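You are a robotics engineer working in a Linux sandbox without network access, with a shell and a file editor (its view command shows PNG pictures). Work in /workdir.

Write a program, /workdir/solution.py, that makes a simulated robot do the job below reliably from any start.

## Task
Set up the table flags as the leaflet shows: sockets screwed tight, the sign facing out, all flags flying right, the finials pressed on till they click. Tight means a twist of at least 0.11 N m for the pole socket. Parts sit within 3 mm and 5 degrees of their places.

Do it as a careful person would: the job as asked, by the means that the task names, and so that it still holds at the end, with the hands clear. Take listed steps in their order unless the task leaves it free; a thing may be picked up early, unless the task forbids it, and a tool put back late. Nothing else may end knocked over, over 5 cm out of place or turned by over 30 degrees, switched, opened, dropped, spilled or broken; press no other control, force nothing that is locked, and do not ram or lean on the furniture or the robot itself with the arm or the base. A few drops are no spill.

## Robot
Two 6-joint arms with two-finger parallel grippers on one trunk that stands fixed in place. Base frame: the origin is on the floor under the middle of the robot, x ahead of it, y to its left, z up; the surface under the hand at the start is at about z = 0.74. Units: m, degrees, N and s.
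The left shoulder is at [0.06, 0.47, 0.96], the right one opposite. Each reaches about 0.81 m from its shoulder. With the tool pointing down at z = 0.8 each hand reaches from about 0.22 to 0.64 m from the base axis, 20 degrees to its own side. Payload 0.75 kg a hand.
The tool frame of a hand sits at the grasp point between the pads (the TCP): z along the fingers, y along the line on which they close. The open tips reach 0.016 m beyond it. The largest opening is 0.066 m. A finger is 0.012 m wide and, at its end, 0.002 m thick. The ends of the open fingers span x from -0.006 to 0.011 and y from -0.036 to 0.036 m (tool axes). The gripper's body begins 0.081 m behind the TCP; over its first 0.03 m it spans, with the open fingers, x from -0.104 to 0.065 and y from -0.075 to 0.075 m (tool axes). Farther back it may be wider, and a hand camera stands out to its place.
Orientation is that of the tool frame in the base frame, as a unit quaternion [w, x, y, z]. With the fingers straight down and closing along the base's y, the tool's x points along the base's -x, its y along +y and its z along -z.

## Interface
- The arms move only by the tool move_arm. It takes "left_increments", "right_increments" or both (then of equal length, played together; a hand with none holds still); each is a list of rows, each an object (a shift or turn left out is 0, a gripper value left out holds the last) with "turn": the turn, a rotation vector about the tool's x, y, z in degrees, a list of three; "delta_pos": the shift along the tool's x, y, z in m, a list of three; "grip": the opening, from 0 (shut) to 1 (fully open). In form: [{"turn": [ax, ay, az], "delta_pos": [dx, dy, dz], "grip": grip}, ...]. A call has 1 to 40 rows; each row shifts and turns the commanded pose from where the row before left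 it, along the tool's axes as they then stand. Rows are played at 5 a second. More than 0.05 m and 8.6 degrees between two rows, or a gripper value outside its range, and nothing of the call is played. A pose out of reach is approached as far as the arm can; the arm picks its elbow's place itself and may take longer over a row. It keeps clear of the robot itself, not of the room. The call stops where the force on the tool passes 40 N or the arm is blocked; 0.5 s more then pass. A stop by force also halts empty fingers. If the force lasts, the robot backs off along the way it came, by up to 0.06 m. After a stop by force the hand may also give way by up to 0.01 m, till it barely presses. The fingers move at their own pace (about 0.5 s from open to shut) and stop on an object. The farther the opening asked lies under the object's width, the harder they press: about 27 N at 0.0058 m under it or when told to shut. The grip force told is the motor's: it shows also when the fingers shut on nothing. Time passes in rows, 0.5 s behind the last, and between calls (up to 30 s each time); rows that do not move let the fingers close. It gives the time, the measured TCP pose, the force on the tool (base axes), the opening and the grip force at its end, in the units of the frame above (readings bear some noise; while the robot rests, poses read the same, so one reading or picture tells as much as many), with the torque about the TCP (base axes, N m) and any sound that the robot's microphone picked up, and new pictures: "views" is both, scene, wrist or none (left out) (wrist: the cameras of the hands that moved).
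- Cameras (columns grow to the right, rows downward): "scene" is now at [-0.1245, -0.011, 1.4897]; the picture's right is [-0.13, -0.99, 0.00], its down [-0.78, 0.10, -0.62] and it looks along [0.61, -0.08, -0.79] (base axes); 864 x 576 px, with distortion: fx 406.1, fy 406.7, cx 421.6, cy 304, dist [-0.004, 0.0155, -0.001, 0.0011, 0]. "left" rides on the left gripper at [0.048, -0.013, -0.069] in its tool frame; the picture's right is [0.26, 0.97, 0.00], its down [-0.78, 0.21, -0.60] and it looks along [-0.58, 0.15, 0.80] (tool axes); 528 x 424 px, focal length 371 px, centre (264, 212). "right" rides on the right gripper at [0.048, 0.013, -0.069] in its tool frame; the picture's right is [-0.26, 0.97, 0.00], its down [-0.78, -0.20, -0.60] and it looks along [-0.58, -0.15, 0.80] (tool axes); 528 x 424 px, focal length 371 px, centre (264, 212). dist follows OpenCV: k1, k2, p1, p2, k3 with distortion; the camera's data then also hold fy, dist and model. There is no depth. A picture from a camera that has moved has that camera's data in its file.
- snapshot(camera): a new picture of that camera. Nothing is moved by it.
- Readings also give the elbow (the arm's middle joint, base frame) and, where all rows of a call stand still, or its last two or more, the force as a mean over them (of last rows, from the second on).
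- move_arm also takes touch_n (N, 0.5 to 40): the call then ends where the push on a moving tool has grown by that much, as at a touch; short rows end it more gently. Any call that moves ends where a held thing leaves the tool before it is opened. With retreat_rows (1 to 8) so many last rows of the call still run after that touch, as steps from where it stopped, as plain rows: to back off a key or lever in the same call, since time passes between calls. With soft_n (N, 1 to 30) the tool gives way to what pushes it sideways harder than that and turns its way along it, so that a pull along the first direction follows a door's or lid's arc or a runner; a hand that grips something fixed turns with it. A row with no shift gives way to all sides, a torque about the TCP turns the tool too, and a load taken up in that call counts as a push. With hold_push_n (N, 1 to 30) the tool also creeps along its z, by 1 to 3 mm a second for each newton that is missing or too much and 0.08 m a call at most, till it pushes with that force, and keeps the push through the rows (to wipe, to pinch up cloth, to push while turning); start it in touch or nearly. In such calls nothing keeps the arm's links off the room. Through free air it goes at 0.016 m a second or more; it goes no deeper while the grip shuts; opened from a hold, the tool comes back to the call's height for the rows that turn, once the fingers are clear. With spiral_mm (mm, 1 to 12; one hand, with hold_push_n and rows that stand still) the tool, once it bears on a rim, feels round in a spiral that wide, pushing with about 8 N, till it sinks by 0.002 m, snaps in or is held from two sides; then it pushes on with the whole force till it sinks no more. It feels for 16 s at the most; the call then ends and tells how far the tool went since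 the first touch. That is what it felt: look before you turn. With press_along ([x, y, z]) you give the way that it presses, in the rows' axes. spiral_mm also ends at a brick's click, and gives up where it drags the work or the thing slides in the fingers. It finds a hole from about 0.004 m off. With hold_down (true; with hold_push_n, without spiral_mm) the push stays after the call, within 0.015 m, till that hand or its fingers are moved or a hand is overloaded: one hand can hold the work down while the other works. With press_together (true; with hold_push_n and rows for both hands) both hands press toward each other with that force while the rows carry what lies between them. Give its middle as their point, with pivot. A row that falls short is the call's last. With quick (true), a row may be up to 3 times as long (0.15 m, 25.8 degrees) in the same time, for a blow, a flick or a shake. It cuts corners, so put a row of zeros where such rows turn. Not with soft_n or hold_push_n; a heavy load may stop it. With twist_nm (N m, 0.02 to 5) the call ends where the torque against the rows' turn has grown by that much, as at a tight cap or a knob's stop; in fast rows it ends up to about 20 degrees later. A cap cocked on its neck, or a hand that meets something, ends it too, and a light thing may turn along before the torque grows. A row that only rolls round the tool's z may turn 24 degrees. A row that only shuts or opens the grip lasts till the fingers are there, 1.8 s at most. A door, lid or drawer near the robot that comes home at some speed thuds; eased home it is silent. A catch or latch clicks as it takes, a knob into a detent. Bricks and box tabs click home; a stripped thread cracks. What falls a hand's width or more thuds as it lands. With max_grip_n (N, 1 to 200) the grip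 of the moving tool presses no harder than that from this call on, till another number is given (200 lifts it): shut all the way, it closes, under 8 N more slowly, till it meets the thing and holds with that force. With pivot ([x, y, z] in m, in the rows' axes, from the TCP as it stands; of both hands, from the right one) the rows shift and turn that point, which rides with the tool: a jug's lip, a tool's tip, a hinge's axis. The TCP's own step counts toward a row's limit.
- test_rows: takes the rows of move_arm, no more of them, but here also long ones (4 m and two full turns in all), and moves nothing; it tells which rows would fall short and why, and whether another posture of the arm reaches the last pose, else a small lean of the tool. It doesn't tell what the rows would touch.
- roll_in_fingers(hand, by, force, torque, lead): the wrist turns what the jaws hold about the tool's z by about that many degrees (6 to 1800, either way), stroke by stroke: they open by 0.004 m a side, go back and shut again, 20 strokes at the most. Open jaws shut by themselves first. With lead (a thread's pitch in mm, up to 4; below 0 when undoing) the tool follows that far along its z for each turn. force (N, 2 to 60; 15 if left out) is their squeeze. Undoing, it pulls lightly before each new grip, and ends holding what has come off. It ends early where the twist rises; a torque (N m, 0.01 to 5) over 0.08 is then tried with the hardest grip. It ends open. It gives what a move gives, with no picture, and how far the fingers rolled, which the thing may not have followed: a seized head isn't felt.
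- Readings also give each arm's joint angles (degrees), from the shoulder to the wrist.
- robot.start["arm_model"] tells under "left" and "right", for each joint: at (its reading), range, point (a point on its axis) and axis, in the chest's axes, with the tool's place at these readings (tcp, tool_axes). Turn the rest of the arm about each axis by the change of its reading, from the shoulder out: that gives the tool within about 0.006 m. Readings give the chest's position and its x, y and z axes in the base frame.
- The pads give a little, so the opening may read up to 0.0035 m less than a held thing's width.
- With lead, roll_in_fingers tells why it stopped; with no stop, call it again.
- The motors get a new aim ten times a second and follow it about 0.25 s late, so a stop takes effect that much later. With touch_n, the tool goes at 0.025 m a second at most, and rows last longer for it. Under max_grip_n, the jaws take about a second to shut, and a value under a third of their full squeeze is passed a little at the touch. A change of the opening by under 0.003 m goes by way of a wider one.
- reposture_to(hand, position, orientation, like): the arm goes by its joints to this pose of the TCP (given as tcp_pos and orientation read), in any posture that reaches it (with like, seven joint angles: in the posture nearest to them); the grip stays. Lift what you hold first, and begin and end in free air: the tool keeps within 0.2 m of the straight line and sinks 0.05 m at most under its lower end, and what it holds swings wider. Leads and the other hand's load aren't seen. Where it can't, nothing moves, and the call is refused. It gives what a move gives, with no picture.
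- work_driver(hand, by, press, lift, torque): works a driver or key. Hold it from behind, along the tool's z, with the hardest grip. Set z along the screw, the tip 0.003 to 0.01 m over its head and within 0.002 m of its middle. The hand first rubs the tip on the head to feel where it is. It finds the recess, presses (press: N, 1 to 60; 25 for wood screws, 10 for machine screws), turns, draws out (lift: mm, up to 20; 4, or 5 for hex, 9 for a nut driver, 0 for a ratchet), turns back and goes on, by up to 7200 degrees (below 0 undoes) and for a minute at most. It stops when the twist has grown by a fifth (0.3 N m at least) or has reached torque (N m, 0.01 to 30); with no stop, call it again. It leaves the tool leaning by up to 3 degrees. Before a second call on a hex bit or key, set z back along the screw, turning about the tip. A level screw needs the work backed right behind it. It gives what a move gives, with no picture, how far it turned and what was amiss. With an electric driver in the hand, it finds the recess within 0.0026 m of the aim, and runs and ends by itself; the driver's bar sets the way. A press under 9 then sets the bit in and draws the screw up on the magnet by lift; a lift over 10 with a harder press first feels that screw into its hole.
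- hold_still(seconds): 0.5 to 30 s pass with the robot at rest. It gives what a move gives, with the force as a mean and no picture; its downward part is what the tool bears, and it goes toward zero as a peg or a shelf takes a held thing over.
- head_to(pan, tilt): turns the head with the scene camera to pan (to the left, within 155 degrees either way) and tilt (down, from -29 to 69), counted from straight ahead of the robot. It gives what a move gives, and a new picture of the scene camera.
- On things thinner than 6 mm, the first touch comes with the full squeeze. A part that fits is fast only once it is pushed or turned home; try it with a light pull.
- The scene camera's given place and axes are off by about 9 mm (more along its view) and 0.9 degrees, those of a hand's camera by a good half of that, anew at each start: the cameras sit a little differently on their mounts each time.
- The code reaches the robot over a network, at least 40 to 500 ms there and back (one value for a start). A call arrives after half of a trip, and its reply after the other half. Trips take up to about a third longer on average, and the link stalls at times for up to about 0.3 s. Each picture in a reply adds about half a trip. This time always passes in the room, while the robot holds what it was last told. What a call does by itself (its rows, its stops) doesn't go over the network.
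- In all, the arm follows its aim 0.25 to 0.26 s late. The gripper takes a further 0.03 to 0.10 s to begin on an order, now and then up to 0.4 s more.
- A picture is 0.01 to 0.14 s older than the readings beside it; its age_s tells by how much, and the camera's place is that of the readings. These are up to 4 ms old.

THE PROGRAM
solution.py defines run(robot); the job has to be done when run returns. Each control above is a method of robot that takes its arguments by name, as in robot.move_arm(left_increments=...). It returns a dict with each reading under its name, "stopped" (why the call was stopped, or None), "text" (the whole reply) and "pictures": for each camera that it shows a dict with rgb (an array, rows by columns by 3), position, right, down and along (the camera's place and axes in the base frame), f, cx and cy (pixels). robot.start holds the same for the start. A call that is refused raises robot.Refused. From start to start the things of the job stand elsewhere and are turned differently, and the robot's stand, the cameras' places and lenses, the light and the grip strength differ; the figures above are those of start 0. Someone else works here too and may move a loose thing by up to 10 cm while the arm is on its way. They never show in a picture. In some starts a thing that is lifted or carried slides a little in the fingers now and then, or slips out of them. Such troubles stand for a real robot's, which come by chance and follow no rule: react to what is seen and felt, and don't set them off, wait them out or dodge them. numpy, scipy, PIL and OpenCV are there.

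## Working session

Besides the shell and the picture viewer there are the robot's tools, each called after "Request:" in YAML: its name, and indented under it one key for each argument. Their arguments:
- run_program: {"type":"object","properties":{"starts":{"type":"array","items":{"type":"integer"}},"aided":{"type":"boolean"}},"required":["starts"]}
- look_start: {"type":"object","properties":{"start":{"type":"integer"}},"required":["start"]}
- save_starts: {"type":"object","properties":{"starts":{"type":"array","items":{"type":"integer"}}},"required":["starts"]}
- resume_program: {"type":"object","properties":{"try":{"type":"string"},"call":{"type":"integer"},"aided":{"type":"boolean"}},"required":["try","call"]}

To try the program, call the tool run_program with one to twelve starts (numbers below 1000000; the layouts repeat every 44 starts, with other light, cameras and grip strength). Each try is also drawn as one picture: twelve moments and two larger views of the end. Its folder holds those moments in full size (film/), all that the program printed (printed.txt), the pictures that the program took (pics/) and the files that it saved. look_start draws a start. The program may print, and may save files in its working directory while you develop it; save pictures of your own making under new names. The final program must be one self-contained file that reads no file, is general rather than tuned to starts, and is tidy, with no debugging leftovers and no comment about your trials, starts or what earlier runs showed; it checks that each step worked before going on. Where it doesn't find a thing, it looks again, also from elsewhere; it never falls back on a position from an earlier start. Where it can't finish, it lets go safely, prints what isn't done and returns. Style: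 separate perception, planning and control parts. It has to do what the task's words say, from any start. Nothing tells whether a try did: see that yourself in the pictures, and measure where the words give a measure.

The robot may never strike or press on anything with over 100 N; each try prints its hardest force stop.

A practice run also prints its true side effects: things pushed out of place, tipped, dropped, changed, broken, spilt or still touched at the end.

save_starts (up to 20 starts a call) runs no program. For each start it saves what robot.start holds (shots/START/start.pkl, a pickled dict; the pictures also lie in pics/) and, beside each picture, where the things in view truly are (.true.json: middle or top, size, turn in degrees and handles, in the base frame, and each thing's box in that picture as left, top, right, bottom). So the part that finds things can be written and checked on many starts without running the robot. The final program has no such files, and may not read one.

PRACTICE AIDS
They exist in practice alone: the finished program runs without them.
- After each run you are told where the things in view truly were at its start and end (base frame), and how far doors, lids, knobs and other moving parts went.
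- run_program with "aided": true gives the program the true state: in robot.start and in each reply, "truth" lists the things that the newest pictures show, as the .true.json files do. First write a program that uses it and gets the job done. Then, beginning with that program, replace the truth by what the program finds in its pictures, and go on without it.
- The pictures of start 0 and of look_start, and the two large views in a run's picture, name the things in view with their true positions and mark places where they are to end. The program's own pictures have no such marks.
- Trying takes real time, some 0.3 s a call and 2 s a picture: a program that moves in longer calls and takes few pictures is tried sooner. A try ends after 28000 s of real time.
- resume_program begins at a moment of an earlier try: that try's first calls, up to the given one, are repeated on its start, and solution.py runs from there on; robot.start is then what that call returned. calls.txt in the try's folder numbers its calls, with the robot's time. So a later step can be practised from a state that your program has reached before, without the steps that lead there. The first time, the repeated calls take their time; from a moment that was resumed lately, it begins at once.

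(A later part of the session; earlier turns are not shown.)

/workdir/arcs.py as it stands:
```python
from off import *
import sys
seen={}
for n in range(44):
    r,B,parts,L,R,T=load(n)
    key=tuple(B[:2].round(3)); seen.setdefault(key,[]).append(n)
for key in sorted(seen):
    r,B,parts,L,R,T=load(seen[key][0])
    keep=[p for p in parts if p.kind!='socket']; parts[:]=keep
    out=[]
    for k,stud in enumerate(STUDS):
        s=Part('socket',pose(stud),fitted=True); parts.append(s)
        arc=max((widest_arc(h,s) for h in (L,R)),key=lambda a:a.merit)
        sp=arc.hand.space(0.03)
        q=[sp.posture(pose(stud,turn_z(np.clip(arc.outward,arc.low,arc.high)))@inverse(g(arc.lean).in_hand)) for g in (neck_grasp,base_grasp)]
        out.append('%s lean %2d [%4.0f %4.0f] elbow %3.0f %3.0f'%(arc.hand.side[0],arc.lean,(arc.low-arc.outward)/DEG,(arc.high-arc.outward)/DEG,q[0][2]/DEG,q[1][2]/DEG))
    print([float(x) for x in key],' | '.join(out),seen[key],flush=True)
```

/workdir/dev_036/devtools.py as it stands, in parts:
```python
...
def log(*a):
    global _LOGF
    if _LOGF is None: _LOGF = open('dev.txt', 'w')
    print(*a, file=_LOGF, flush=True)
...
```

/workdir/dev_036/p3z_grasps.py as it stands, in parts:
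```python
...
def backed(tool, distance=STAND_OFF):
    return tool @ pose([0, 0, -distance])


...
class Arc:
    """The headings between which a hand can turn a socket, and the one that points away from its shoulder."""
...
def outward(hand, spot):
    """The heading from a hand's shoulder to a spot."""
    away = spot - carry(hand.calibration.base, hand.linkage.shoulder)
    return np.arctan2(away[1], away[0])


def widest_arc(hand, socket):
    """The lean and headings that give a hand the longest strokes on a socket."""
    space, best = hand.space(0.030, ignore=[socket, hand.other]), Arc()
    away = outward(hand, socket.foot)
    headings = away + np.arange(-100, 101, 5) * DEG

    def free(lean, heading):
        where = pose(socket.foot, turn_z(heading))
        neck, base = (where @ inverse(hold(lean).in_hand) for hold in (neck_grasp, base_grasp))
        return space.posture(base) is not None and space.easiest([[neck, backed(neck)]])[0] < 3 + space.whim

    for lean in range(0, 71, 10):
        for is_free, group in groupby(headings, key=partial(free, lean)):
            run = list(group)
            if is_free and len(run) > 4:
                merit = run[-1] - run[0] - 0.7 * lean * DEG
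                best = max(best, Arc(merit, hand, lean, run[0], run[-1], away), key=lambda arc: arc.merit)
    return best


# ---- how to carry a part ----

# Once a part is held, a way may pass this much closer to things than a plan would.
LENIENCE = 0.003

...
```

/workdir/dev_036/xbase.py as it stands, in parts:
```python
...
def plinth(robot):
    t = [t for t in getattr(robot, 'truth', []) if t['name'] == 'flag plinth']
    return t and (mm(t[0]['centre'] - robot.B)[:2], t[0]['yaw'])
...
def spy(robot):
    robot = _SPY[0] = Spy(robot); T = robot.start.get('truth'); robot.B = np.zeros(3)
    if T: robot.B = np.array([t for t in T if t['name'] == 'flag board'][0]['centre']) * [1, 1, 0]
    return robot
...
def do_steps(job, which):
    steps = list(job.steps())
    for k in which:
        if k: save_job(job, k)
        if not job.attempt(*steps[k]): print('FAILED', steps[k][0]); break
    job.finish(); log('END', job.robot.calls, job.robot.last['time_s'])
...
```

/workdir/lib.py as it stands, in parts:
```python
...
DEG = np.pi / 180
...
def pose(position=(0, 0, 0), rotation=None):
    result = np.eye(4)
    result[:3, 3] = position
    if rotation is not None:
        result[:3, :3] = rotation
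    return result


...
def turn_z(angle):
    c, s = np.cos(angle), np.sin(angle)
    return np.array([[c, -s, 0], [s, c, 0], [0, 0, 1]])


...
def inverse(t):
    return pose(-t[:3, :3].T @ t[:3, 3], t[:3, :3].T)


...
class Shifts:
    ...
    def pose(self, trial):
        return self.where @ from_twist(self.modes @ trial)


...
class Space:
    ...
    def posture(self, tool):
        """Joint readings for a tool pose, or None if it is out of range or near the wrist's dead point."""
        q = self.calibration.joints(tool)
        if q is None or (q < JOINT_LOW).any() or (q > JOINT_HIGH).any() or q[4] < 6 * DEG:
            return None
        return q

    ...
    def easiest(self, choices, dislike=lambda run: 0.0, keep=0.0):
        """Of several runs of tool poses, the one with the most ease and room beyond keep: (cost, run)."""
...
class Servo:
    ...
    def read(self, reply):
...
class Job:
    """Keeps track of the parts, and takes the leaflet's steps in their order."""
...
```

```bash
cd /workdir && python3 - <<'EOF'
p='dev/p3z_grasps.py'; s=open(p).read()
old=s[s.index('def widest_arc'):s.index('# ---- how to carry a part')]
new='''def widest_arc(hand, socket):
    """The lean and headings that give a hand the longest strokes on a socket. A stretched arm drags the plinth."""
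    space, best = hand.space(0.030, ignore=[socket, hand.other]), Arc()
    away = outward(hand, socket.foot)
    headings = away + np.arange(-100, 101, 5) * DEG

    def tools(lean, heading):
        return [pose(socket.foot, turn_z(heading)) @ inverse(hold(lean).in_hand) for hold in (neck_grasp, base_grasp)]

    def free(lean, heading):
        neck, base = tools(lean, heading)
        return space.posture(base) is not None and space.easiest([[neck, backed(neck)]])[0] < 3 + space.whim

    for lean in range(0, 71, 10):
        for is_free, group in groupby(headings, key=partial(free, lean)):
            run = list(group)
            if is_free and len(run) > 4:
                elbow = space.posture(tools(lean, run[len(run) // 2])[1])[2]
                merit = run[-1] - run[0] - 0.7 * lean * DEG - 4 * max(0, 62 * DEG - elbow)
                best = max(best, Arc(merit, hand, lean, run[0], run[-1], away), key=lambda arc: arc.merit)
    return best


'''
open(p,'w').write(s.replace(old,new))
EOF
./build.sh; OMP_NUM_THREADS=1 timeout 570 python3 arcs.py
```

```text
[0.338, 0.0] r lean  0 [-100  100] elbow  81  81 | l lean 10 [ -95   95] elbow  58  59 | l lean  0 [-100  100] elbow  81  81 [10]
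[0.388, -0.15] r lean  0 [-100  100] elbow  95  95 | r lean  0 [-100  100] elbow  73  74 | r lean 20 [ -80   80] elbow  68  69 [21]
[0.388, -0.1] r lean  0 [-100  100] elbow  88  88 | r lean  0 [-100  100] elbow  60  61 | l lean 20 [ -40   80] elbow  68  69 [9, 25, 35, 36]
[0.388, -0.05] r lean  0 [-100  100] elbow  79  79 | r lean 10 [-100  100] elbow  61  62 | l lean 10 [-100  100] elbow  68  69 [15]
[0.388, 0.0] r lean  0 [-100  100] elbow  67  68 | l lean 30 [ -70   70] elbow  74  75 | l lean  0 [-100  100] elbow  67  68 [7, 18]
[0.388, 0.05] r lean 10 [-100  100] elbow  68  69 | l lean 10 [-100  100] elbow  61  62 | l lean  0 [-100   95] elbow  79  79 [2, 23]
[0.438, -0.15] r lean  0 [-100  100] elbow  81  81 | r lean 10 [-100  100] elbow  72  73 | r lean 30 [ -60   60] elbow  67  69 [0, 11, 13, 16, 17]
[0.438, -0.1] r lean  0 [-100  100] elbow  73  74 | r lean 10 [-100  100] elbow  59  60 | r lean 40 [ -45   45] elbow  65  66 [19, 31, 32]
[0.438, -0.05] r lean  0 [-100  100] elbow  63  64 | r lean 30 [ -70   70] elbow  74  75 | l lean 20 [ -45   80] elbow  68  69 [12, 22, 28, 30, 37, 41]
[0.438, 0.0] r lean 10 [-100  100] elbow  66  67 | l lean 40 [ -55   55] elbow  72  73 | l lean 10 [-100  100] elbow  66  67 [1, 4, 20, 34]
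[0.438, 0.05] r lean 20 [ -80   80] elbow  68  69 | l lean 30 [ -70   70] elbow  74  75 | l lean 10 [-100  100] elbow  77  78 [3, 26, 38]
[0.488, -0.15] r lean  0 [-100  100] elbow  64  64 | r lean 20 [ -85   85] elbow  70  71 | r lean 40 [ -45   45] elbow  65  66 [5]
[0.488, -0.1] r lean 10 [-100  100] elbow  70  71 | r lean 30 [ -65   65] elbow  72  73 | l lean 40 [ -10   45] elbow  65  66 [43]
[0.488, -0.05] r lean 10 [-100  100] elbow  60  61 | r lean 40 [ -55   55] elbow  71  72 | l lean 40 [ -15   60] elbow  77  78 [6, 24]
[0.488, 0.0] r lean 20 [ -75   75] elbow  64  65 | l lean 40 [ -35   35] elbow  57  59 | l lean 20 [ -50   75] elbow  64  65 [14, 27, 29, 33, 39, 40]
[0.538, -0.05] r lean 30 [ -65   65] elbow  71  72 | r lean 40 [ -30   30] elbow  54  56 | l lean 40 [ -15   40] elbow  61  63 [8, 42]
```

```bash
cd /workdir && python3 - <<'EOF'
p='dev/p3z_grasps.py'; s=open(p).read()
old=s[s.index('def widest_arc'):s.index('# ---- how to carry a part')]
new='''def widest_arc(hand, socket):
    """The lean and headings that give a hand the longest strokes on a socket. A stretched arm drags the plinth."""
    space, best = hand.space(0.030, ignore=[socket, hand.other]), Arc()
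    away = outward(hand, socket.foot)
    headings = away + np.arange(-100, 101, 5) * DEG

    def free(lean, least_elbow, heading):
        where = pose(socket.foot, turn_z(heading))
        neck, base = (where @ inverse(hold(lean).in_hand) for hold in (neck_grasp, base_grasp))
        q = space.posture(base)
        return q is not None and q[2] > least_elbow and space.easiest([[neck, backed(neck)]])[0] < 3 + space.whim

    for lean, least_elbow in product(range(0, 71, 10), np.array([55, 45, 0]) * DEG):
        for is_free, group in groupby(headings, key=partial(free, lean, least_elbow)):
            run = list(group)
            if is_free and len(run) > 4:
                merit = np.log(run[-1] - run[0]) - 0.45 * lean * DEG + 2.5 * max(least_elbow, 35 * DEG)
                best = max(best, Arc(merit, hand, lean, run[0], run[-1], away), key=lambda arc: arc.merit)
    return best


'''
open(p,'w').write(s.replace(old,new))
EOF
./build.sh; sed -i "s/for g in (neck_grasp,base_grasp)\]/for g in (neck_grasp,)]+[sp.posture(pose(stud,turn_z(arc.high))@inverse(neck_grasp(arc.lean).in_hand))]/" arcs.py; time OMP_NUM_THREADS=1 timeout 570 python3 arcs.py
```

```text
[0.338, 0.0] r lean  0 [-100  100] elbow  81  82 | l lean 20 [ -65   65] elbow  73  55 | l lean  0 [-100  100] elbow  81  82 [10]
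[0.388, -0.15] r lean  0 [-100  100] elbow  95  96 | r lean  0 [-100  100] elbow  73  75 | r lean 40 [ -65   65] elbow  90  57 [21]
[0.388, -0.1] r lean  0 [-100  100] elbow  88  89 | r lean  0 [-100  100] elbow  60  62 | l lean 20 [ -40   50] elbow  68  56 [9, 25, 35, 36]
[0.388, -0.05] r lean  0 [-100  100] elbow  79  80 | r lean 20 [ -70   70] elbow  75  55 | l lean 10 [ -80   80] elbow  68  56 [15]
[0.388, 0.0] r lean  0 [-100  100] elbow  67  69 | l lean 40 [ -55   55] elbow  84  59 | l lean  0 [-100  100] elbow  67  69 [7, 18]
[0.388, 0.05] r lean 10 [ -80   80] elbow  68  56 | l lean 20 [ -70   70] elbow  75  55 | l lean  0 [-100   95] elbow  79  80 [2, 23]
[0.438, -0.15] r lean  0 [-100  100] elbow  81  82 | r lean  0 [-100  100] elbow  57  58 | r lean 40 [ -50   50] elbow  79  56 [0, 11, 13, 16, 17]
[0.438, -0.1] r lean  0 [-100  100] elbow  73  75 | r lean 20 [ -65   65] elbow  74  56 | r lean 40 [ -30   30] elbow  65  55 [19, 31, 32]
[0.438, -0.05] r lean  0 [-100  100] elbow  63  65 | r lean 40 [ -55   55] elbow  84  60 | l lean 20 [ -45   50] elbow  68  56 [12, 22, 28, 30, 37, 41]
[0.438, 0.0] r lean 10 [ -75   75] elbow  66  55 | l lean 40 [ -40   40] elbow  72  57 | l lean 10 [ -75   75] elbow  66  55 [1, 4, 20, 34]
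[0.438, 0.05] r lean 40 [ -65   65] elbow  89  57 | l lean 40 [ -55   55] elbow  84  60 | l lean  0 [-100   90] elbow  63  64 [3, 26, 38]
[0.488, -0.15] r lean  0 [-100  100] elbow  64  65 | r lean 30 [ -65   65] elbow  82  56 | r lean 40 [ -30   30] elbow  65  55 [5]
[0.488, -0.1] r lean 10 [ -90   90] elbow  70  56 | r lean 40 [ -55   55] elbow  82  56 | l lean 40 [ -10   30] elbow  65  55 [43]
[0.488, -0.05] r lean 20 [ -65   65] elbow  75  57 | r lean 40 [ -40   40] elbow  71  55 | l lean 40 [ -15   45] elbow  77  59 [6, 24]
[0.488, 0.0] r lean 40 [ -60   60] elbow  87  58 | l lean 40 [ -30   30] elbow  57  46 | l lean 20 [ -40   40] elbow  64  56 [14, 27, 29, 33, 39, 40]
[0.538, -0.05] r lean 40 [ -55   55] elbow  81  55 | r lean 40 [ -25   25] elbow  54  46 | l lean 40 [ -15   25] elbow  61  54 [8, 42]
real	1m4.723s
user	1m4.353s
sys	0m0.087s
```

```bash
cd /workdir && for r in "035_start130 left" "032_start85 left" "044_start90 right" "044_start16 left" "032_start84 left"; do set -- $r; echo "== $r"; awk "/^STEP/{p=0} /^STEP screwing the $2/{p=1} p" runs/$1/dev.txt | grep -E "^(stroke|arc|dragged|TEST)" | sed -e 's/, (array.*//' | cut -c1-130 | awk '{k=$0; sub(/.*\(.\[/,"",k); split(k,a," "); key=a[1] " " a[2]; if (key!=last || $0 !~ /^stroke/) print NR": "$0; last=key}'; done
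```

```text
== 035_start130 left
1: arc left [-15.  45.] 40
2: stroke [ 44.8 -15. ] total 59.8 0.1 False 18.1 [0.3 0.5 1.1] 0.07 ('[ 74 124 795] -127 0'
6: stroke [ 45.1 -15. ] total 300.3 0.1 False 17.9 [0.4 0.9 0.4] 0.13 ('[ 73 124 794] -6 0'
8: stroke [ 44.8 -15.2] total 420.5 0.1 False 17.8 [ 0.8  1.5 -1.1] 0.11 ('[ 72 124 794] -125 0'
10: stroke [ 44.7 -15.5] total 540.8 0.1 False 18.4 [2.1 1.3 2.5] 0.11 ('[ 71 124 794] 115 0'
12: stroke [ 45.3 -15.6] total 662.2 0.1 False 18.1 [2.3 1.6 3.3] 0.12 ('[ 70 124 793] -5 0'
18: stroke [ 45.1 -15.3] total 1025.6 0.1 False 25.9 [2.7 3.  2.9] 0.11 ('[ 68 124 792] -4 0'
== 032_start85 left
1: arc left [-70.  75.] 10
2: stroke [ 74.9 -70. ] total 145.0 0.1 False 18.1 [-0.4 -0.1  0.5] 0.14 ('[ 74 124 795] -38 0'
3: stroke [ 75.2 -70.1] total 290.2 0.1 False 17.7 [-0.2 -0.1 -0.8] 0.12 ('[ 74 125 794] 175 0'
6: stroke [ 75.  -70.2] total 725.6 0.1 False 18.2 [ 1.1 -1.9  4.6] 0.18 ('[ 72 126 793] 94 0'
10: stroke [ 16. -16.] total 1072.0 0.15 False 27.3 [ 1.5 -0.5  1.9] 0.17 ('[ 71 126 792] 109 0'
11: stroke [ 16.  -12.7] total 1100.8 0.15 True 27.0 [ 2.8  0.  -1.1] -0.14 ('[ 70 127 792] 92 0'
12: stroke [ 16.  -13.2] total 1130.0 0.15 True 26.9 [ 1.8  1.8 -0.3] -0.16 ('[ 69 127 792] 92 0'
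== 044_start90 right
1: arc right [-100.  100.] 0
2: stroke [100.2 -99.8] total 200.0 0.1 False 18.3 [ 1.2 -0.5  0.2] 0.08 ('[  74 -125  795] 139 0'
3: stroke [  99.9 -100.1] total 400.0 0.1 False 18.2 [2.4 0.9 0.8] 0.07 ('[  72 -125  794] -63 0'
4: dragged
5: stroke [ 99.9 -99.8] total 599.7 0.1 False 18.2 [ 0.3 -0.1 -0.1] 0.09 ('[  72 -125  793] 99 0'
7: stroke [100.  -99.9] total 999.9 0.1 False 18.2 [0.5 0.3 0.2] 0.11 ('[  72 -126  792] 58 0'
8: stroke [ 20.2 -20.2] total 1040.3 0.1 False 18.6 [0.8 0.5 0.1] 0.13 ('[  71 -126  792] 17 0'
9: TEST SHOVE 0 330.1 ('[  71 -126  792] 16 0'
10: TEST SHOVED ('[  71 -126  792] 17 0'
11: arc right [-100.  100.] 0
12: stroke [ 16.2 -15.9] total 1072.4 0.15 False 27.3 [-0.7 -0.4  0.3] 0.19 ('[  71 -126  792] -9 0'
16: dragged
17: stroke [15.9 -0.8] total 1132.3 0.15 True 27.2 [-1.  -0.8  0.3] -0.08 ('[  72 -126  792] -28 0'
== 044_start16 left
1: arc right [-65.  65.] 40
2: stroke [ 65.  -65.2] total 130.2 0.1 False 18.1 [ 1.1 -0.4 -0.8] 0.11 ('[ 74 124 795] 172 0'
3: stroke [ 65.2 -65.1] total 260.4 0.1 False 18.3 [1.9 0.3 0.9] 0.14 ('[ 72 124 794] 47 0'
6: dragged
7: stroke [ 65.1 -64.9] total 650.7 0.1 False 18.3 [ 0.7 -0.1  1.3] 0.13 ('[ 72 124 793] 23 0'
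10: stroke [ 64.3 -65.1] total 1040.6 0.1 False 17.9 [1.6 0.3 1.6] 0.02 ('[ 71 124 792] -5 0'
11: TEST SHOVE 2 82.7 ('[ 71 124 792] -5 0'
12: TEST SHOVED ('[ 72 125 792] 8 0'
13: arc right [-65.  65.] 30
14: stroke [ 16.2 -15.7] total 1072.5 0.15 False 27.3 [-0.  -0.3  0.9] 0.13 ('[ 72 125 792] -23 0'
16: stroke [15.9 -4.7] total 1124.9 0.15 True 26.0 [ 0.2 -0.2  0.4] -0.02 ('[ 71 125 792] -65 0'
18: stroke [16.4 -3.8] total 1164.4 0.15 True 27.3 [ 0.3  0.3 -0.3] -0.06 ('[ 72 125 792] -65 0'
== 032_start84 left
1: arc left [-70.  70.] 10
2: stroke [ 70.  -69.6] total 139.6 0.1 False 18.4 [-0.6  0.3 -1.4] 0.11 ('[ 73 127 795] -102 0'
7: stroke [ 69.4 -70. ] total 838.4 0.1 False 18.3 [1.7 0.5 2. ] 0.05 ('[ 71 127 793] -75 0'
12: stroke [15.7 -2.1] total 1104.0 0.15 True 27.2 [ 0.9  0.8 -0.5] -0.24 ('[ 70 127 792] 37 0'
```

```bash
cd /workdir && python3 - <<'EOF'
p='dev/p3z_grasps.py'; s=open(p).read()
s=s.replace("np.array([55, 45, 0]) * DEG):","np.array([53, 45, 30]) * DEG):")
s=s.replace("merit = np.log(run[-1] - run[0]) - 0.45 * lean * DEG + 2.5 * max(least_elbow, 35 * DEG)","merit = np.log(run[-1] - run[0]) - 0.7 * lean * DEG + 2.5 * least_elbow")
open(p,'w').write(s)
EOF
./build.sh; time OMP_NUM_THREADS=1 timeout 570 python3 arcs.py
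```

```text
[0.338, 0.0] r lean  0 [-100  100] elbow  81  82 | l lean 20 [ -65   65] elbow  73  55 | l lean  0 [-100  100] elbow  81  82 [10]
[0.388, -0.15] r lean  0 [-100  100] elbow  95  96 | r lean  0 [-100  100] elbow  73  75 | r lean 30 [ -65   65] elbow  80  54 [21]
[0.388, -0.1] r lean  0 [-100  100] elbow  88  89 | r lean  0 [-100  100] elbow  60  62 | l lean 20 [ -40   55] elbow  68  54 [9, 25, 35, 36]
[0.388, -0.05] r lean  0 [-100  100] elbow  79  80 | r lean 20 [ -70   70] elbow  75  55 | l lean 10 [ -90   90] elbow  68  53 [15]
[0.388, 0.0] r lean  0 [-100  100] elbow  67  69 | l lean 30 [ -55   55] elbow  74  52 | l lean  0 [-100  100] elbow  67  69 [7, 18]
[0.388, 0.05] r lean 10 [ -90   90] elbow  68  53 | l lean 20 [ -70   70] elbow  75  55 | l lean  0 [-100   95] elbow  79  80 [2, 23]
[0.438, -0.15] r lean  0 [-100  100] elbow  81  82 | r lean  0 [-100  100] elbow  57  58 | r lean 40 [ -50   50] elbow  79  56 [0, 11, 13, 16, 17]
[0.438, -0.1] r lean  0 [-100  100] elbow  73  75 | r lean 20 [ -70   70] elbow  74  53 | l lean 20 [ -35   35] elbow  52  44 [19, 31, 32]
[0.438, -0.05] r lean  0 [-100  100] elbow  63  65 | r lean 30 [ -55   55] elbow  74  53 | l lean 20 [ -45   55] elbow  68  53 [12, 22, 28, 30, 37, 41]
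[0.438, 0.0] r lean 10 [ -80   80] elbow  66  53 | l lean 40 [ -45   45] elbow  72  52 | l lean 10 [ -80   80] elbow  66  53 [1, 4, 20, 34]
[0.438, 0.05] r lean 30 [ -65   65] elbow  80  53 | l lean 30 [ -55   55] elbow  74  53 | l lean  0 [-100   90] elbow  63  64 [3, 26, 38]
[0.488, -0.15] r lean  0 [-100  100] elbow  64  65 | r lean 20 [ -60   60] elbow  70  53 | r lean 40 [ -30   30] elbow  65  55 [5]
[0.488, -0.1] r lean  0 [-100  100] elbow  54  56 | r lean 30 [ -50   50] elbow  72  54 | l lean 40 [ -10   30] elbow  65  55 [43]
[0.488, -0.05] r lean 20 [ -70   70] elbow  75  54 | r lean 40 [ -40   40] elbow  71  55 | l lean 40 [ -15   50] elbow  77  54 [6, 24]
[0.488, 0.0] r lean 30 [ -60   60] elbow  77  53 | l lean 40 [ -30   30] elbow  57  46 | l lean 20 [ -45   45] elbow  64  54 [14, 27, 29, 33, 39, 40]
[0.538, -0.05] r lean 30 [ -50   50] elbow  71  53 | r lean 40 [ -25   25] elbow  54  46 | l lean 40 [ -15   25] elbow  61  54 [8, 42]
real	1m5.644s
user	1m5.131s
sys	0m0.116s
```

```bash
cd /workdir && python3 - <<'EOF'
p='dev/p3z_grasps.py'; s=open(p).read()
old=s[s.index('def widest_arc'):s.index('# ---- how to carry a part')]
new='''def widest_arc(hand, socket):
    """The lean and headings that give a hand long strokes on a socket. A stretched arm would drag the plinth."""
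    space, best = hand.space(0.030, ignore=[socket, hand.other]), Arc()
    away = outward(hand, socket.foot)

    def elbow(lean, heading):
        """The elbow's angle, or zero where the hand is not free."""
        where = pose(socket.foot, turn_z(heading))
        neck, base = (where @ inverse(hold(lean).in_hand) for hold in (neck_grasp, base_grasp))
        q = space.posture(base)
        return q[2] if q is not None and space.easiest([[neck, backed(neck)]])[0] < 3 + space.whim else 0.0

    for lean in range(0, 71, 10):
        elbows = {heading: elbow(lean, heading) for heading in away + np.arange(-100, 101, 5) * DEG}
        for least in np.array([53, 45, 30]) * DEG:
            for bent, group in groupby(elbows, key=lambda heading: elbows[heading] > least):
                run = list(group)
                if bent and len(run) > 4:
                    merit = np.log(run[-1] - run[0]) - 0.7 * lean * DEG + 2.5 * least
                    best = max(best, Arc(merit, hand, lean, run[0], run[-1], away), key=lambda arc: arc.merit)
    return best


'''
open(p,'w').write(s.replace(old,new))
EOF
./build.sh; time OMP_NUM_THREADS=1 timeout 570 python3 arcs.py | cut -c1-140 | tail -6; cat > dev/x16.py <<'EOF'
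RECORD = False
PEEK = True
def run(robot):
    job = Job(spy(robot))
    do_steps(job, range(7))
EOF
./build.sh dev/xbase.py dev/x16.py
```

```text
[0.438, 0.05] r lean 30 [ -65   65] elbow  80  53 | l lean 30 [ -55   55] elbow  74  53 | l lean  0 [-100   90] elbow  63  64 [3, 26, 38]
[0.488, -0.15] r lean  0 [-100  100] elbow  64  65 | r lean 20 [ -60   60] elbow  70  53 | r lean 40 [ -30   30] elbow  65  55 [5]
[0.488, -0.1] r lean  0 [-100  100] elbow  54  56 | r lean 30 [ -50   50] elbow  72  54 | l lean 40 [ -10   30] elbow  65  55 [43]
[0.488, -0.05] r lean 20 [ -70   70] elbow  75  54 | r lean 40 [ -40   40] elbow  71  55 | l lean 40 [ -15   50] elbow  77  54 [6, 24]
[0.488, 0.0] r lean 30 [ -60   60] elbow  77  53 | l lean 40 [ -30   30] elbow  57  46 | l lean 20 [ -45   45] elbow  64  54 [14, 27, 29, 33
[0.538, -0.05] r lean 30 [ -50   50] elbow  71  53 | r lean 40 [ -25   25] elbow  54  46 | l lean 40 [ -15   25] elbow  61  54 [8, 42]
real	0m23.966s
user	0m23.727s
sys	0m0.149s
```

Request:
run_program:
  starts: [904,10,21,15,2,19,12,1,5,14,8,43]
  aided: true

```text
start 904: the program ran to its end; ended at 1073 s after 627 calls; force stops 0; side effects: none; picture: runs/045_start904/film.png
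truly, at the start (base frame, m): flag pole middle [0.588, 0.18, 0.839], turned -90.0 degrees; teal flag middle [0.438, -0.367, 0.784], turned -90.0 degrees; flag pole middle [0.588, 0.242, 0.839], turned -90.0 degrees; orange flag middle [0.588, -0.368, 0.784], turned -90.0 degrees; flag pole middle [0.588, 0.304, 0.839], turned -90.0 degrees; purple flag middle [0.513, -0.368, 0.784], turned -90.0 degrees; welcome sign middle [0.403, -0.13, 0.766], turned -90.0 degrees; pole socket middle [0.499, 0.187, 0.77], turned -128.0 degrees; ball finial middle [0.411, 0.138, 0.763], turned 59.0 degrees; pole socket middle [0.481, 0.234, 0.77], turned -177.0 degrees; ball finial middle [0.305, 0.241, 0.754], turned -47.0 degrees; pole socket middle [0.442, 0.306, 0.77], turned -86.0 degrees; ball finial middle [0.365, 0.404, 0.754], turned 64.0 degrees; flag board middle [0.488, -0.05, 0.759], turned -90.0 degrees; flag plinth middle [0.548, -0.05, 0.765], turned -90.0 degrees
truly, at the end (base frame, m): flag pole middle [0.588, 0.18, 0.839], turned -90.0 degrees; teal flag middle [0.438, -0.367, 0.784], turned -90.0 degrees; flag pole middle [0.588, 0.242, 0.839], turned -90.0 degrees; orange flag middle [0.588, -0.368, 0.784], turned -90.0 degrees; flag pole middle [0.588, 0.304, 0.839], turned -90.0 degrees; purple flag middle [0.513, -0.367, 0.784], turned -90.0 degrees; welcome sign middle [0.403, -0.13, 0.766], turned -90.0 degrees; pole socket middle [0.561, -0.175, 0.792], turned -130.0 degrees; ball finial middle [0.411, 0.138, 0.763], turned 59.0 degrees; pole socket middle [0.562, -0.05, 0.792], turned -147.0 degrees; ball finial middle [0.305, 0.241, 0.754], turned -47.0 degrees; pole socket middle [0.562, 0.075, 0.792], turned -64.0 degrees; ball finial middle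 [0.365, 0.404, 0.754], turned 64.0 degrees

start 10: the program ran to its end; ended at 868 s after 500 calls; force stops 0; side effects: none; picture: runs/045_start10/film.png
truly, at the start (base frame, m): flag pole middle [0.438, 0.23, 0.839], turned -90.0 degrees; teal flag middle [0.288, -0.317, 0.784], turned -90.0 degrees; flag pole middle [0.438, 0.292, 0.839], turned -90.0 degrees; orange flag middle [0.438, -0.317, 0.784], turned -90.0 degrees; flag pole middle [0.438, 0.354, 0.839], turned -90.0 degrees; purple flag middle [0.363, -0.317, 0.784], turned -90.0 degrees; welcome sign middle [0.253, -0.08, 0.766], turned -90.0 degrees; pole socket middle [0.309, 0.194, 0.77], turned 95.0 degrees; ball finial middle [0.225, 0.253, 0.763], turned 40.0 degrees; pole socket middle [0.39, 0.323, 0.77], turned 72.0 degrees; ball finial middle [0.217, 0.309, 0.763], turned 5.0 degrees; pole socket middle [0.379, 0.398, 0.77], turned 121.0 degrees; ball finial middle [0.289, 0.346, 0.763], turned -107.0 degrees; flag board middle [0.338, 0.0, 0.759], turned -90.0 degrees; flag plinth middle [0.398, 0.0, 0.765], turned -90.0 degrees; flag leaflet middle [0.659, -0.048, 0.873], turned -101.0 degrees
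truly, at the end (base frame, m): flag pole middle [0.438, 0.23, 0.839], turned -90.0 degrees; teal flag middle [0.288, -0.317, 0.784], turned -90.0 degrees; flag pole middle [0.438, 0.292, 0.839], turned -90.0 degrees; orange flag middle [0.438, -0.317, 0.784], turned -90.0 degrees; flag pole middle [0.438, 0.354, 0.839], turned -90.0 degrees; purple flag middle [0.363, -0.317, 0.784], turned -90.0 degrees; welcome sign middle [0.253, -0.08, 0.766], turned -90.0 degrees; pole socket middle [0.411, -0.125, 0.792], turned 123.0 degrees; ball finial middle [0.225, 0.253, 0.763], turned 40.0 degrees; pole socket middle [0.412, 0.125, 0.792], turned 41.0 degrees; ball finial middle [0.217, 0.309, 0.763], turned 5.0 degrees; pole socket middle [0.412, 0.0, 0.792], turned 32.0 degrees; ball finial middle [0.289, 0.346, 0.763], turned -107.0 degrees; white lead middle [0.444, -0.59, 0.743]; white plug middle [0.535, -0.554, 0.747], turned -90.0 degrees

start 21: the program ran to its end; ended at 891 s after 469 calls; force stops 0; side effects: none; picture: runs/045_start21/film.png
truly, at the start (base frame, m): flag pole middle [0.488, 0.08, 0.839], turned -90.0 degrees; teal flag middle [0.338, -0.467, 0.784], turned -90.0 degrees; flag pole middle [0.488, 0.142, 0.839], turned -90.0 degrees; orange flag middle [0.488, -0.467, 0.784], turned -90.0 degrees; flag pole middle [0.488, 0.204, 0.839], turned -90.0 degrees; purple flag middle [0.413, -0.467, 0.784], turned -90.0 degrees; welcome sign middle [0.303, -0.23, 0.766], turned -90.0 degrees; pole socket middle [0.368, 0.062, 0.77], turned 76.0 degrees; ball finial middle [0.249, 0.061, 0.763], turned -61.0 degrees; pole socket middle [0.429, 0.159, 0.77], turned 38.0 degrees; ball finial middle [0.251, 0.19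, 0.763], turned 140.0 degrees; pole socket middle [0.369, 0.247, 0.77], turned 155.0 degrees; ball finial middle [0.305, 0.302, 0.754], turned 155.0 degrees; flag plinth middle [0.448, -0.15, 0.765], turned -90.0 degrees; flag board middle [0.388, -0.15, 0.759], turned -90.0 degrees; flag leaflet middle [0.671, -0.169, 0.873], turned -90.0 degrees
truly, at the end (base frame, m): flag pole middle [0.488, 0.08, 0.839], turned -90.0 degrees; teal flag middle [0.338, -0.467, 0.784], turned -90.0 degrees; flag pole middle [0.488, 0.142, 0.839], turned -90.0 degrees; orange flag middle [0.488, -0.467, 0.784], turned -90.0 degrees; flag pole middle [0.488, 0.204, 0.839], turned -90.0 degrees; purple flag middle [0.413, -0.467, 0.784], turned -90.0 degrees; welcome sign middle [0.303, -0.23, 0.766], turned -90.0 degrees; pole socket middle [0.461, -0.275, 0.792], turned 6.0 degrees; ball finial middle [0.249, 0.061, 0.763], turned -61.0 degrees; pole socket middle [0.461, -0.15, 0.792], turned -71.0 degrees; ball finial middle [0.251, 0.19, 0.763], turned 140.0 degrees; pole socket middle [0.461, -0.025, 0.792], turned 92.0 degrees; ball finial middle [0.305, 0.302, 0.754], turned 155.0 degrees; flag board middle [0.388, -0.15, 0.759], turned -90.0 degrees; flag plinth middle [0.447, -0.15, 0.765], turned -90.0 degrees

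start 15: the program ran to its end; ended at 886 s after 491 calls; force stops 0; side effects: none; picture: runs/045_start15/film.png
truly, at the start (base frame, m): flag pole middle [0.488, 0.18, 0.839], turned -90.0 degrees; teal flag middle [0.338, -0.367, 0.784], turned -90.0 degrees; flag pole middle [0.488, 0.242, 0.839], turned -90.0 degrees; orange flag middle [0.488, -0.367, 0.784], turned -90.0 degrees; flag pole middle [0.488, 0.304, 0.839], turned -90.0 degrees; purple flag middle [0.413, -0.367, 0.784], turned -90.0 degrees; welcome sign middle [0.303, -0.13, 0.766], turned -90.0 degrees; pole socket middle [0.435, 0.168, 0.77], turned -60.0 degrees; ball finial middle [0.322, 0.162, 0.763], turned -4.0 degrees; pole socket middle [0.368, 0.23, 0.77], turned 14.0 degrees; ball finial middle [0.27, 0.276, 0.763], turned 151.0 degrees; pole socket middle [0.439, 0.345, 0.77], turned 29.0 degrees; ball finial middle [0.245, 0.349, 0.763], turned -15.0 degrees; flag board middle [0.388, -0.05, 0.759], turned -90.0 degrees; flag plinth middle [0.448, -0.05, 0.765], turned -90.0 degrees; flag leaflet middle [0.71, 0.006, 0.873], turned -97.0 degrees
truly, at the end (base frame, m): flag pole middle [0.488, 0.18, 0.839], turned -90.0 degrees; teal flag middle [0.338, -0.367, 0.784], turned -90.0 degrees; flag pole middle [0.488, 0.242, 0.839], turned -90.0 degrees; orange flag middle [0.488, -0.367, 0.784], turned -90.0 degrees; flag pole middle [0.488, 0.304, 0.839], turned -90.0 degrees; purple flag middle [0.413, -0.367, 0.784], turned -90.0 degrees; welcome sign middle [0.303, -0.13, 0.766], turned -90.0 degrees; pole socket middle [0.46, -0.176, 0.792], turned -118.0 degrees; ball finial middle [0.322, 0.162, 0.763], turned -4.0 degrees; pole socket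 middle [0.461, -0.051, 0.792], turned -46.0 degrees; ball finial middle [0.27, 0.276, 0.763], turned 150.0 degrees; pole socket middle [0.462, 0.074, 0.792], turned -22.0 degrees; ball finial middle [0.245, 0.349, 0.763], turned -15.0 degrees
putting the right socket on: the socket is not where it was

start 2: the program ran to its end; ended at 835 s after 484 calls; force stops 0; side effects: none; picture: runs/045_start2/film.png
truly, at the start (base frame, m): flag pole middle [0.488, 0.28, 0.839], turned -90.0 degrees; teal flag middle [0.338, -0.267, 0.784], turned -90.0 degrees; flag pole middle [0.488, 0.342, 0.839], turned -90.0 degrees; orange flag middle [0.488, -0.267, 0.784], turned -90.0 degrees; flag pole middle [0.488, 0.404, 0.839], turned -90.0 degrees; purple flag middle [0.413, -0.267, 0.784], turned -90.0 degrees; welcome sign middle [0.303, -0.03, 0.766], turned -90.0 degrees; pole socket middle [0.448, 0.262, 0.77], turned 43.0 degrees; ball finial middle [0.303, 0.28, 0.763], turned -90.0 degrees; pole socket middle [0.421, 0.345, 0.77], turned 86.0 degrees; ball finial middle [0.335, 0.314, 0.763], turned -51.0 degrees; pole socket middle [0.454, 0.513, 0.761], turned -141.0 degrees; ball finial middle [0.335, 0.44, 0.763], turned 103.0 degrees; flag plinth middle [0.448, 0.05, 0.765], turned -90.0 degrees; flag board middle [0.388, 0.05, 0.759], turned -90.0 degrees; flag leaflet middle [0.712, 0.102, 0.873], turned -82.0 degrees
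truly, at the end (base frame, m): flag pole middle [0.488, 0.28, 0.839], turned -90.0 degrees; teal flag middle [0.338, -0.268, 0.784], turned -90.0 degrees; flag pole middle [0.488, 0.342, 0.839], turned -90.0 degrees; orange flag middle [0.488, -0.268, 0.784], turned -90.0 degrees; flag pole middle [0.488, 0.404, 0.839], turned -90.0 degrees; purple flag middle [0.413, -0.268, 0.784], turned -90.0 degrees; welcome sign middle [0.303, -0.03, 0.766], turned -90.0 degrees; pole socket middle [0.461, -0.074, 0.792], turned -67.0 degrees; ball finial middle [0.303, 0.28, 0.763], turned -90.0 degrees; pole socket middle [0.461, 0.051, 0.792], turned 5.0 degrees; ball finial middle [0.335, 0.314, 0.763], turned -51.0 degrees; pole socket middle [0.461, 0.176, 0.792], turned 155.0 degrees; ball finial middle [0.335, 0.44, 0.763], turned 103.0 degrees; white lead middle [0.494, -0.54, 0.743]

start 19: the program ran to its end; ended at 956 s after 533 calls; force stops 0; side effects: none; picture: runs/045_start19/film.png
truly, at the start (base frame, m): flag pole middle [0.538, 0.13, 0.839], turned -90.0 degrees; teal flag middle [0.388, -0.417, 0.784], turned -90.0 degrees; flag pole middle [0.538, 0.192, 0.839], turned -90.0 degrees; orange flag middle [0.538, -0.418, 0.784], turned -90.0 degrees; flag pole middle [0.538, 0.254, 0.839], turned -90.0 degrees; purple flag middle [0.463, -0.417, 0.784], turned -90.0 degrees; welcome sign middle [0.353, -0.18, 0.766], turned -90.0 degrees; pole socket middle [0.486, 0.114, 0.77], turned 81.0 degrees; ball finial middle [0.294, 0.108, 0.763], turned -108.0 degrees; pole socket middle [0.468, 0.207, 0.77], turned 154.0 degrees; ball finial middle [0.321, 0.18, 0.763], turned -33.0 degrees; pole socket middle [0.418, 0.228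, 0.77], turned 47.0 degrees; ball finial middle [0.294, 0.253, 0.763], turned -172.0 degrees; flag board middle [0.438, -0.1, 0.759], turned -90.0 degrees; flag plinth middle [0.498, -0.1, 0.765], turned -90.0 degrees
truly, at the end (base frame, m): flag pole middle [0.538, 0.13, 0.839], turned -90.0 degrees; teal flag middle [0.388, -0.418, 0.784], turned -90.0 degrees; flag pole middle [0.538, 0.192, 0.839], turned -90.0 degrees; orange flag middle [0.538, -0.418, 0.784], turned -90.0 degrees; flag pole middle [0.538, 0.254, 0.839], turned -90.0 degrees; purple flag middle [0.463, -0.418, 0.784], turned -90.0 degrees; welcome sign middle [0.353, -0.18, 0.766], turned -90.0 degrees; pole socket middle [0.51, -0.226, 0.792], turned -37.0 degrees; ball finial middle [0.294, 0.108, 0.763], turned -108.0 degrees; pole socket middle [0.511, -0.101, 0.792], turned 24.0 degrees; ball finial middle [0.321, 0.18, 0.763], turned -33.0 degrees; pole socket middle [0.512, 0.024, 0.792], turned 66.0 degrees; ball finial middle [0.294, 0.253, 0.763], turned -172.0 degrees

start 12: the program ran to its end; ended at 1040 s after 510 calls; force stops 0; side effects: none; picture: runs/045_start12/film.png
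truly, at the start (base frame, m): flag pole middle [0.538, 0.18, 0.839], turned -90.0 degrees; teal flag middle [0.388, -0.367, 0.784], turned -90.0 degrees; flag pole middle [0.538, 0.242, 0.839], turned -90.0 degrees; orange flag middle [0.538, -0.368, 0.784], turned -90.0 degrees; flag pole middle [0.538, 0.304, 0.839], turned -90.0 degrees; purple flag middle [0.463, -0.367, 0.784], turned -90.0 degrees; welcome sign middle [0.353, -0.13, 0.766], turned -90.0 degrees; pole socket middle [0.498, 0.196, 0.77], turned 77.0 degrees; ball finial middle [0.384, 0.15, 0.763], turned -35.0 degrees; pole socket middle [0.493, 0.251, 0.77], turned -61.0 degrees; ball finial middle [0.347, 0.224, 0.763], turned -7.0 degrees; pole socket middle [0.47, 0.325, 0.77], turned 93.0 degrees; ball finial middle [0.296, 0.283, 0.763], turned -77.0 degrees; flag board middle [0.438, -0.05, 0.759], turned -90.0 degrees; flag plinth middle [0.498, -0.05, 0.765], turned -90.0 degrees; flag leaflet middle [0.758, -0.102, 0.873], turned -83.0 degrees
truly, at the end (base frame, m): flag pole middle [0.538, 0.18, 0.839], turned -90.0 degrees; teal flag middle [0.388, -0.368, 0.784], turned -90.0 degrees; flag pole middle [0.538, 0.242, 0.839], turned -90.0 degrees; orange flag middle [0.538, -0.368, 0.784], turned -90.0 degrees; flag pole middle [0.538, 0.304, 0.839], turned -90.0 degrees; purple flag middle [0.463, -0.368, 0.784], turned -90.0 degrees; welcome sign middle [0.353, -0.13, 0.766], turned -90.0 degrees; pole socket middle [0.511, -0.175, 0.792], turned -67.0 degrees; ball finial middle [0.384, 0.15, 0.763], turned -35.0 degrees; pole socket middle [0.512, -0.05, 0.792], turned -142.0 degrees; ball finial middle [0.347, 0.224, 0.763], turned -7.0 degrees; pole socket middle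 [0.512, 0.075, 0.792], turned 19.0 degrees; ball finial middle [0.296, 0.283, 0.763], turned -77.0 degrees

start 1: the program ran to its end; ended at 849 s after 526 calls; force stops 0; side effects: none; picture: runs/045_start1/film.png
truly, at the start (base frame, m): flag pole middle [0.538, 0.23, 0.839], turned -90.0 degrees; teal flag middle [0.388, -0.317, 0.784], turned -90.0 degrees; flag pole middle [0.538, 0.292, 0.839], turned -90.0 degrees; orange flag middle [0.538, -0.318, 0.784], turned -90.0 degrees; flag pole middle [0.538, 0.354, 0.839], turned -90.0 degrees; purple flag middle [0.463, -0.317, 0.784], turned -90.0 degrees; welcome sign middle [0.353, -0.08, 0.766], turned -90.0 degrees; pole socket middle [0.418, 0.176, 0.77], turned 7.0 degrees; ball finial middle [0.32, 0.239, 0.763], turned -143.0 degrees; pole socket middle [0.483, 0.319, 0.77], turned 34.0 degrees; ball finial middle [0.384, 0.272, 0.763], turned 57.0 degrees; pole socket middle [0.456, 0.404, 0.77], turned -12.0 degrees; ball finial middle [0.444, 0.456, 0.754], turned 150.0 degrees; flag board middle [0.438, 0.0, 0.759], turned -90.0 degrees; flag plinth middle [0.498, 0.0, 0.765], turned -90.0 degrees
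truly, at the end (base frame, m): flag pole middle [0.538, 0.23, 0.839], turned -90.0 degrees; teal flag middle [0.388, -0.317, 0.784], turned -90.0 degrees; flag pole middle [0.538, 0.292, 0.839], turned -90.0 degrees; orange flag middle [0.538, -0.317, 0.784], turned -90.0 degrees; flag pole middle [0.538, 0.354, 0.839], turned -90.0 degrees; purple flag middle [0.463, -0.317, 0.784], turned -90.0 degrees; welcome sign middle [0.353, -0.08, 0.766], turned -90.0 degrees; pole socket middle [0.512, -0.124, 0.792], turned -48.0 degrees; ball finial middle [0.32, 0.239, 0.763], turned -143.0 degrees; pole socket middle [0.511, 0.001, 0.792], turned 46.0 degrees; ball finial middle [0.384, 0.272, 0.763], turned 57.0 degrees; pole socket middle [0.51, 0.126, 0.792], turned -42.0 degrees; ball finial middle [0.444, 0.456, 0.754], turned 150.0 degrees

start 5: the program ran to its end; ended at 1198 s after 603 calls; force stops 0; side effects: none; picture: runs/045_start5/film.png
truly, at the start (base frame, m): flag pole middle [0.588, 0.08, 0.839], turned -90.0 degrees; teal flag middle [0.438, -0.467, 0.784], turned -90.0 degrees; flag pole middle [0.588, 0.142, 0.839], turned -90.0 degrees; orange flag middle [0.588, -0.467, 0.784], turned -90.0 degrees; flag pole middle [0.588, 0.204, 0.839], turned -90.0 degrees; purple flag middle [0.513, -0.467, 0.784], turned -90.0 degrees; welcome sign middle [0.403, -0.23, 0.766], turned -90.0 degrees; pole socket middle [0.462, 0.026, 0.77], turned 10.0 degrees; ball finial middle [0.338, 0.118, 0.763], turned 35.0 degrees; pole socket middle [0.483, 0.142, 0.77], turned -90.0 degrees; ball finial middle [0.333, 0.173, 0.763], turned -149.0 degrees; pole socket middle [0.509, 0.238, 0.77], turned 175.0 degrees; ball finial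 middle [0.423, 0.205, 0.763], turned 104.0 degrees; flag board middle [0.488, -0.15, 0.759], turned -90.0 degrees; flag plinth middle [0.548, -0.15, 0.765], turned -90.0 degrees
truly, at the end (base frame, m): flag pole middle [0.588, 0.08, 0.839], turned -90.0 degrees; teal flag middle [0.438, -0.467, 0.784], turned -90.0 degrees; flag pole middle [0.588, 0.142, 0.839], turned -90.0 degrees; orange flag middle [0.588, -0.467, 0.784], turned -90.0 degrees; flag pole middle [0.588, 0.204, 0.839], turned -90.0 degrees; purple flag middle [0.513, -0.467, 0.784], turned -90.0 degrees; welcome sign middle [0.403, -0.23, 0.766], turned -90.0 degrees; pole socket middle [0.558, -0.276, 0.792], turned -41.0 degrees; ball finial middle [0.338, 0.118, 0.763], turned 34.0 degrees; pole socket middle [0.56, -0.151, 0.792], turned -131.0 degrees; ball finial middle [0.333, 0.173, 0.763], turned -149.0 degrees; pole socket middle [0.562, -0.026, 0.792], turned 95.0 degrees; ball finial middle [0.423, 0.205, 0.763], turned 104.0 degrees

start 14: the program ran to its end; ended at 1066 s after 664 calls; force stops 0; side effects: none; picture: runs/045_start14/film.png
truly, at the start (base frame, m): flag pole middle [0.588, 0.23, 0.839], turned -90.0 degrees; teal flag middle [0.438, -0.317, 0.784], turned -90.0 degrees; flag pole middle [0.588, 0.292, 0.839], turned -90.0 degrees; orange flag middle [0.588, -0.317, 0.784], turned -90.0 degrees; flag pole middle [0.588, 0.354, 0.839], turned -90.0 degrees; purple flag middle [0.513, -0.317, 0.784], turned -90.0 degrees; welcome sign middle [0.403, -0.08, 0.766], turned -90.0 degrees; pole socket middle [0.536, 0.233, 0.77], turned -148.0 degrees; ball finial middle [0.421, 0.27, 0.763], turned -90.0 degrees; pole socket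 middle [0.554, 0.301, 0.77], turned -178.0 degrees; ball finial middle [0.357, 0.306, 0.763], turned -103.0 degrees; pole socket middle [0.541, 0.391, 0.77], turned 48.0 degrees; ball finial middle [0.367, 0.369, 0.763], turned -75.0 degrees; flag board middle [0.488, 0.0, 0.759], turned -90.0 degrees; flag plinth middle [0.548, 0.0, 0.765], turned -90.0 degrees
truly, at the end (base frame, m): flag pole middle [0.588, 0.23, 0.839], turned -90.0 degrees; teal flag middle [0.438, -0.317, 0.784], turned -90.0 degrees; flag pole middle [0.588, 0.292, 0.839], turned -90.0 degrees; orange flag middle [0.588, -0.317, 0.784], turned -90.0 degrees; flag pole middle [0.588, 0.354, 0.839], turned -90.0 degrees; purple flag middle [0.513, -0.317, 0.784], turned -90.0 degrees; welcome sign middle [0.403, -0.08, 0.766], turned -90.0 degrees; pole socket middle [0.561, -0.123, 0.792], turned 118.0 degrees; ball finial middle [0.421, 0.27, 0.763], turned -90.0 degrees; pole socket middle [0.561, 0.127, 0.792], turned 151.0 degrees; ball finial middle [0.357, 0.306, 0.763], turned -103.0 degrees; pole socket middle [0.561, 0.002, 0.792], turned -42.0 degrees; ball finial middle [0.367, 0.369, 0.763], turned -75.0 degrees
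screwing the middle socket tight: the left arm cannot follow a straight way

start 8: the program ran to its end; ended at 1147 s after 731 calls; force stops 0; side effects: none; picture: runs/045_start8/film.png
truly, at the start (base frame, m): flag pole middle [0.638, 0.18, 0.839], turned -90.0 degrees; teal flag middle [0.488, -0.367, 0.784], turned -90.0 degrees; flag pole middle [0.638, 0.242, 0.839], turned -90.0 degrees; orange flag middle [0.638, -0.368, 0.784], turned -90.0 degrees; flag pole middle [0.638, 0.304, 0.839], turned -90.0 degrees; purple flag middle [0.563, -0.368, 0.784], turned -90.0 degrees; welcome sign middle [0.453, -0.13, 0.766], turned -90.0 degrees; pole socket middle [0.572, 0.159, 0.77], turned 84.0 degrees; ball finial middle [0.404, 0.183, 0.763], turned 113.0 degrees; pole socket middle [0.512, 0.234, 0.77], turned -36.0 degrees; ball finial middle [0.414, 0.267, 0.763], turned -156.0 degrees; pole socket middle [0.563, 0.285, 0.77], turned -105.0 degrees; ball finial middle [0.485, 0.373, 0.751], turned 17.0 degrees; flag board middle [0.538, -0.05, 0.759], turned -90.0 degrees; flag plinth middle [0.598, -0.05, 0.765], turned -90.0 degrees
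truly, at the end (base frame, m): flag pole middle [0.638, 0.18, 0.839], turned -90.0 degrees; teal flag middle [0.488, -0.367, 0.784], turned -90.0 degrees; flag pole middle [0.638, 0.242, 0.839], turned -90.0 degrees; orange flag middle [0.638, -0.368, 0.784], turned -90.0 degrees; flag pole middle [0.638, 0.304, 0.839], turned -90.0 degrees; purple flag middle [0.563, -0.368, 0.784], turned -90.0 degrees; welcome sign middle [0.453, -0.13, 0.766], turned -90.0 degrees; pole socket middle [0.611, -0.176, 0.792], turned 29.0 degrees; ball finial middle [0.404, 0.183, 0.763], turned 113.0 degrees; pole socket middle [0.612, -0.051, 0.792], turned -55.0 degrees; ball finial middle [0.414, 0.267, 0.763], turned -156.0 degrees; pole socket middle [0.612, 0.074, 0.792], turned 180.0 degrees; ball finial middle [0.486, 0.373, 0.751], turned 17.0 degrees

start 43: the program ran to its end; ended at 1099 s after 647 calls; force stops 0; side effects: none; picture: runs/045_start43/film.png
truly, at the start (base frame, m): flag pole middle [0.588, 0.13, 0.839], turned -90.0 degrees; teal flag middle [0.438, -0.417, 0.784], turned -90.0 degrees; flag pole middle [0.588, 0.192, 0.839], turned -90.0 degrees; orange flag middle [0.588, -0.418, 0.784], turned -90.0 degrees; flag pole middle [0.588, 0.254, 0.839], turned -90.0 degrees; purple flag middle [0.513, -0.418, 0.784], turned -90.0 degrees; welcome sign middle [0.403, -0.18, 0.766], turned -90.0 degrees; pole socket middle [0.527, 0.15, 0.77], turned -91.0 degrees; ball finial middle [0.444, 0.17, 0.763], turned 127.0 degrees; pole socket middle [0.483, 0.192, 0.77], turned -90.0 degrees; ball finial middle [0.315, 0.22, 0.751], turned -39.0 degrees; pole socket middle [0.485, 0.291, 0.77], turned -149.0 degrees; ball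 finial middle [0.467, 0.399, 0.754], turned 68.0 degrees; flag board middle [0.488, -0.1, 0.759], turned -90.0 degrees; flag plinth middle [0.548, -0.1, 0.765], turned -90.0 degrees
truly, at the end (base frame, m): flag pole middle [0.588, 0.13, 0.839], turned -90.0 degrees; teal flag middle [0.438, -0.417, 0.784], turned -90.0 degrees; flag pole middle [0.588, 0.192, 0.839], turned -90.0 degrees; orange flag middle [0.588, -0.417, 0.784], turned -90.0 degrees; flag pole middle [0.588, 0.254, 0.839], turned -90.0 degrees; purple flag middle [0.513, -0.417, 0.784], turned -90.0 degrees; welcome sign middle [0.403, -0.18, 0.766], turned -90.0 degrees; pole socket middle [0.558, -0.225, 0.792], turned 145.0 degrees; ball finial middle [0.444, 0.17, 0.763], turned 127.0 degrees; pole socket middle [0.559, -0.1, 0.792], turned -143.0 degrees; ball finial middle [0.315, 0.22, 0.751], turned -40.0 degrees; pole socket middle [0.56, 0.025, 0.792], turned 139.0 degrees; ball finial middle [0.467, 0.399, 0.754], turned 68.0 degrees
putting the right socket on: the socket is not where it was
```

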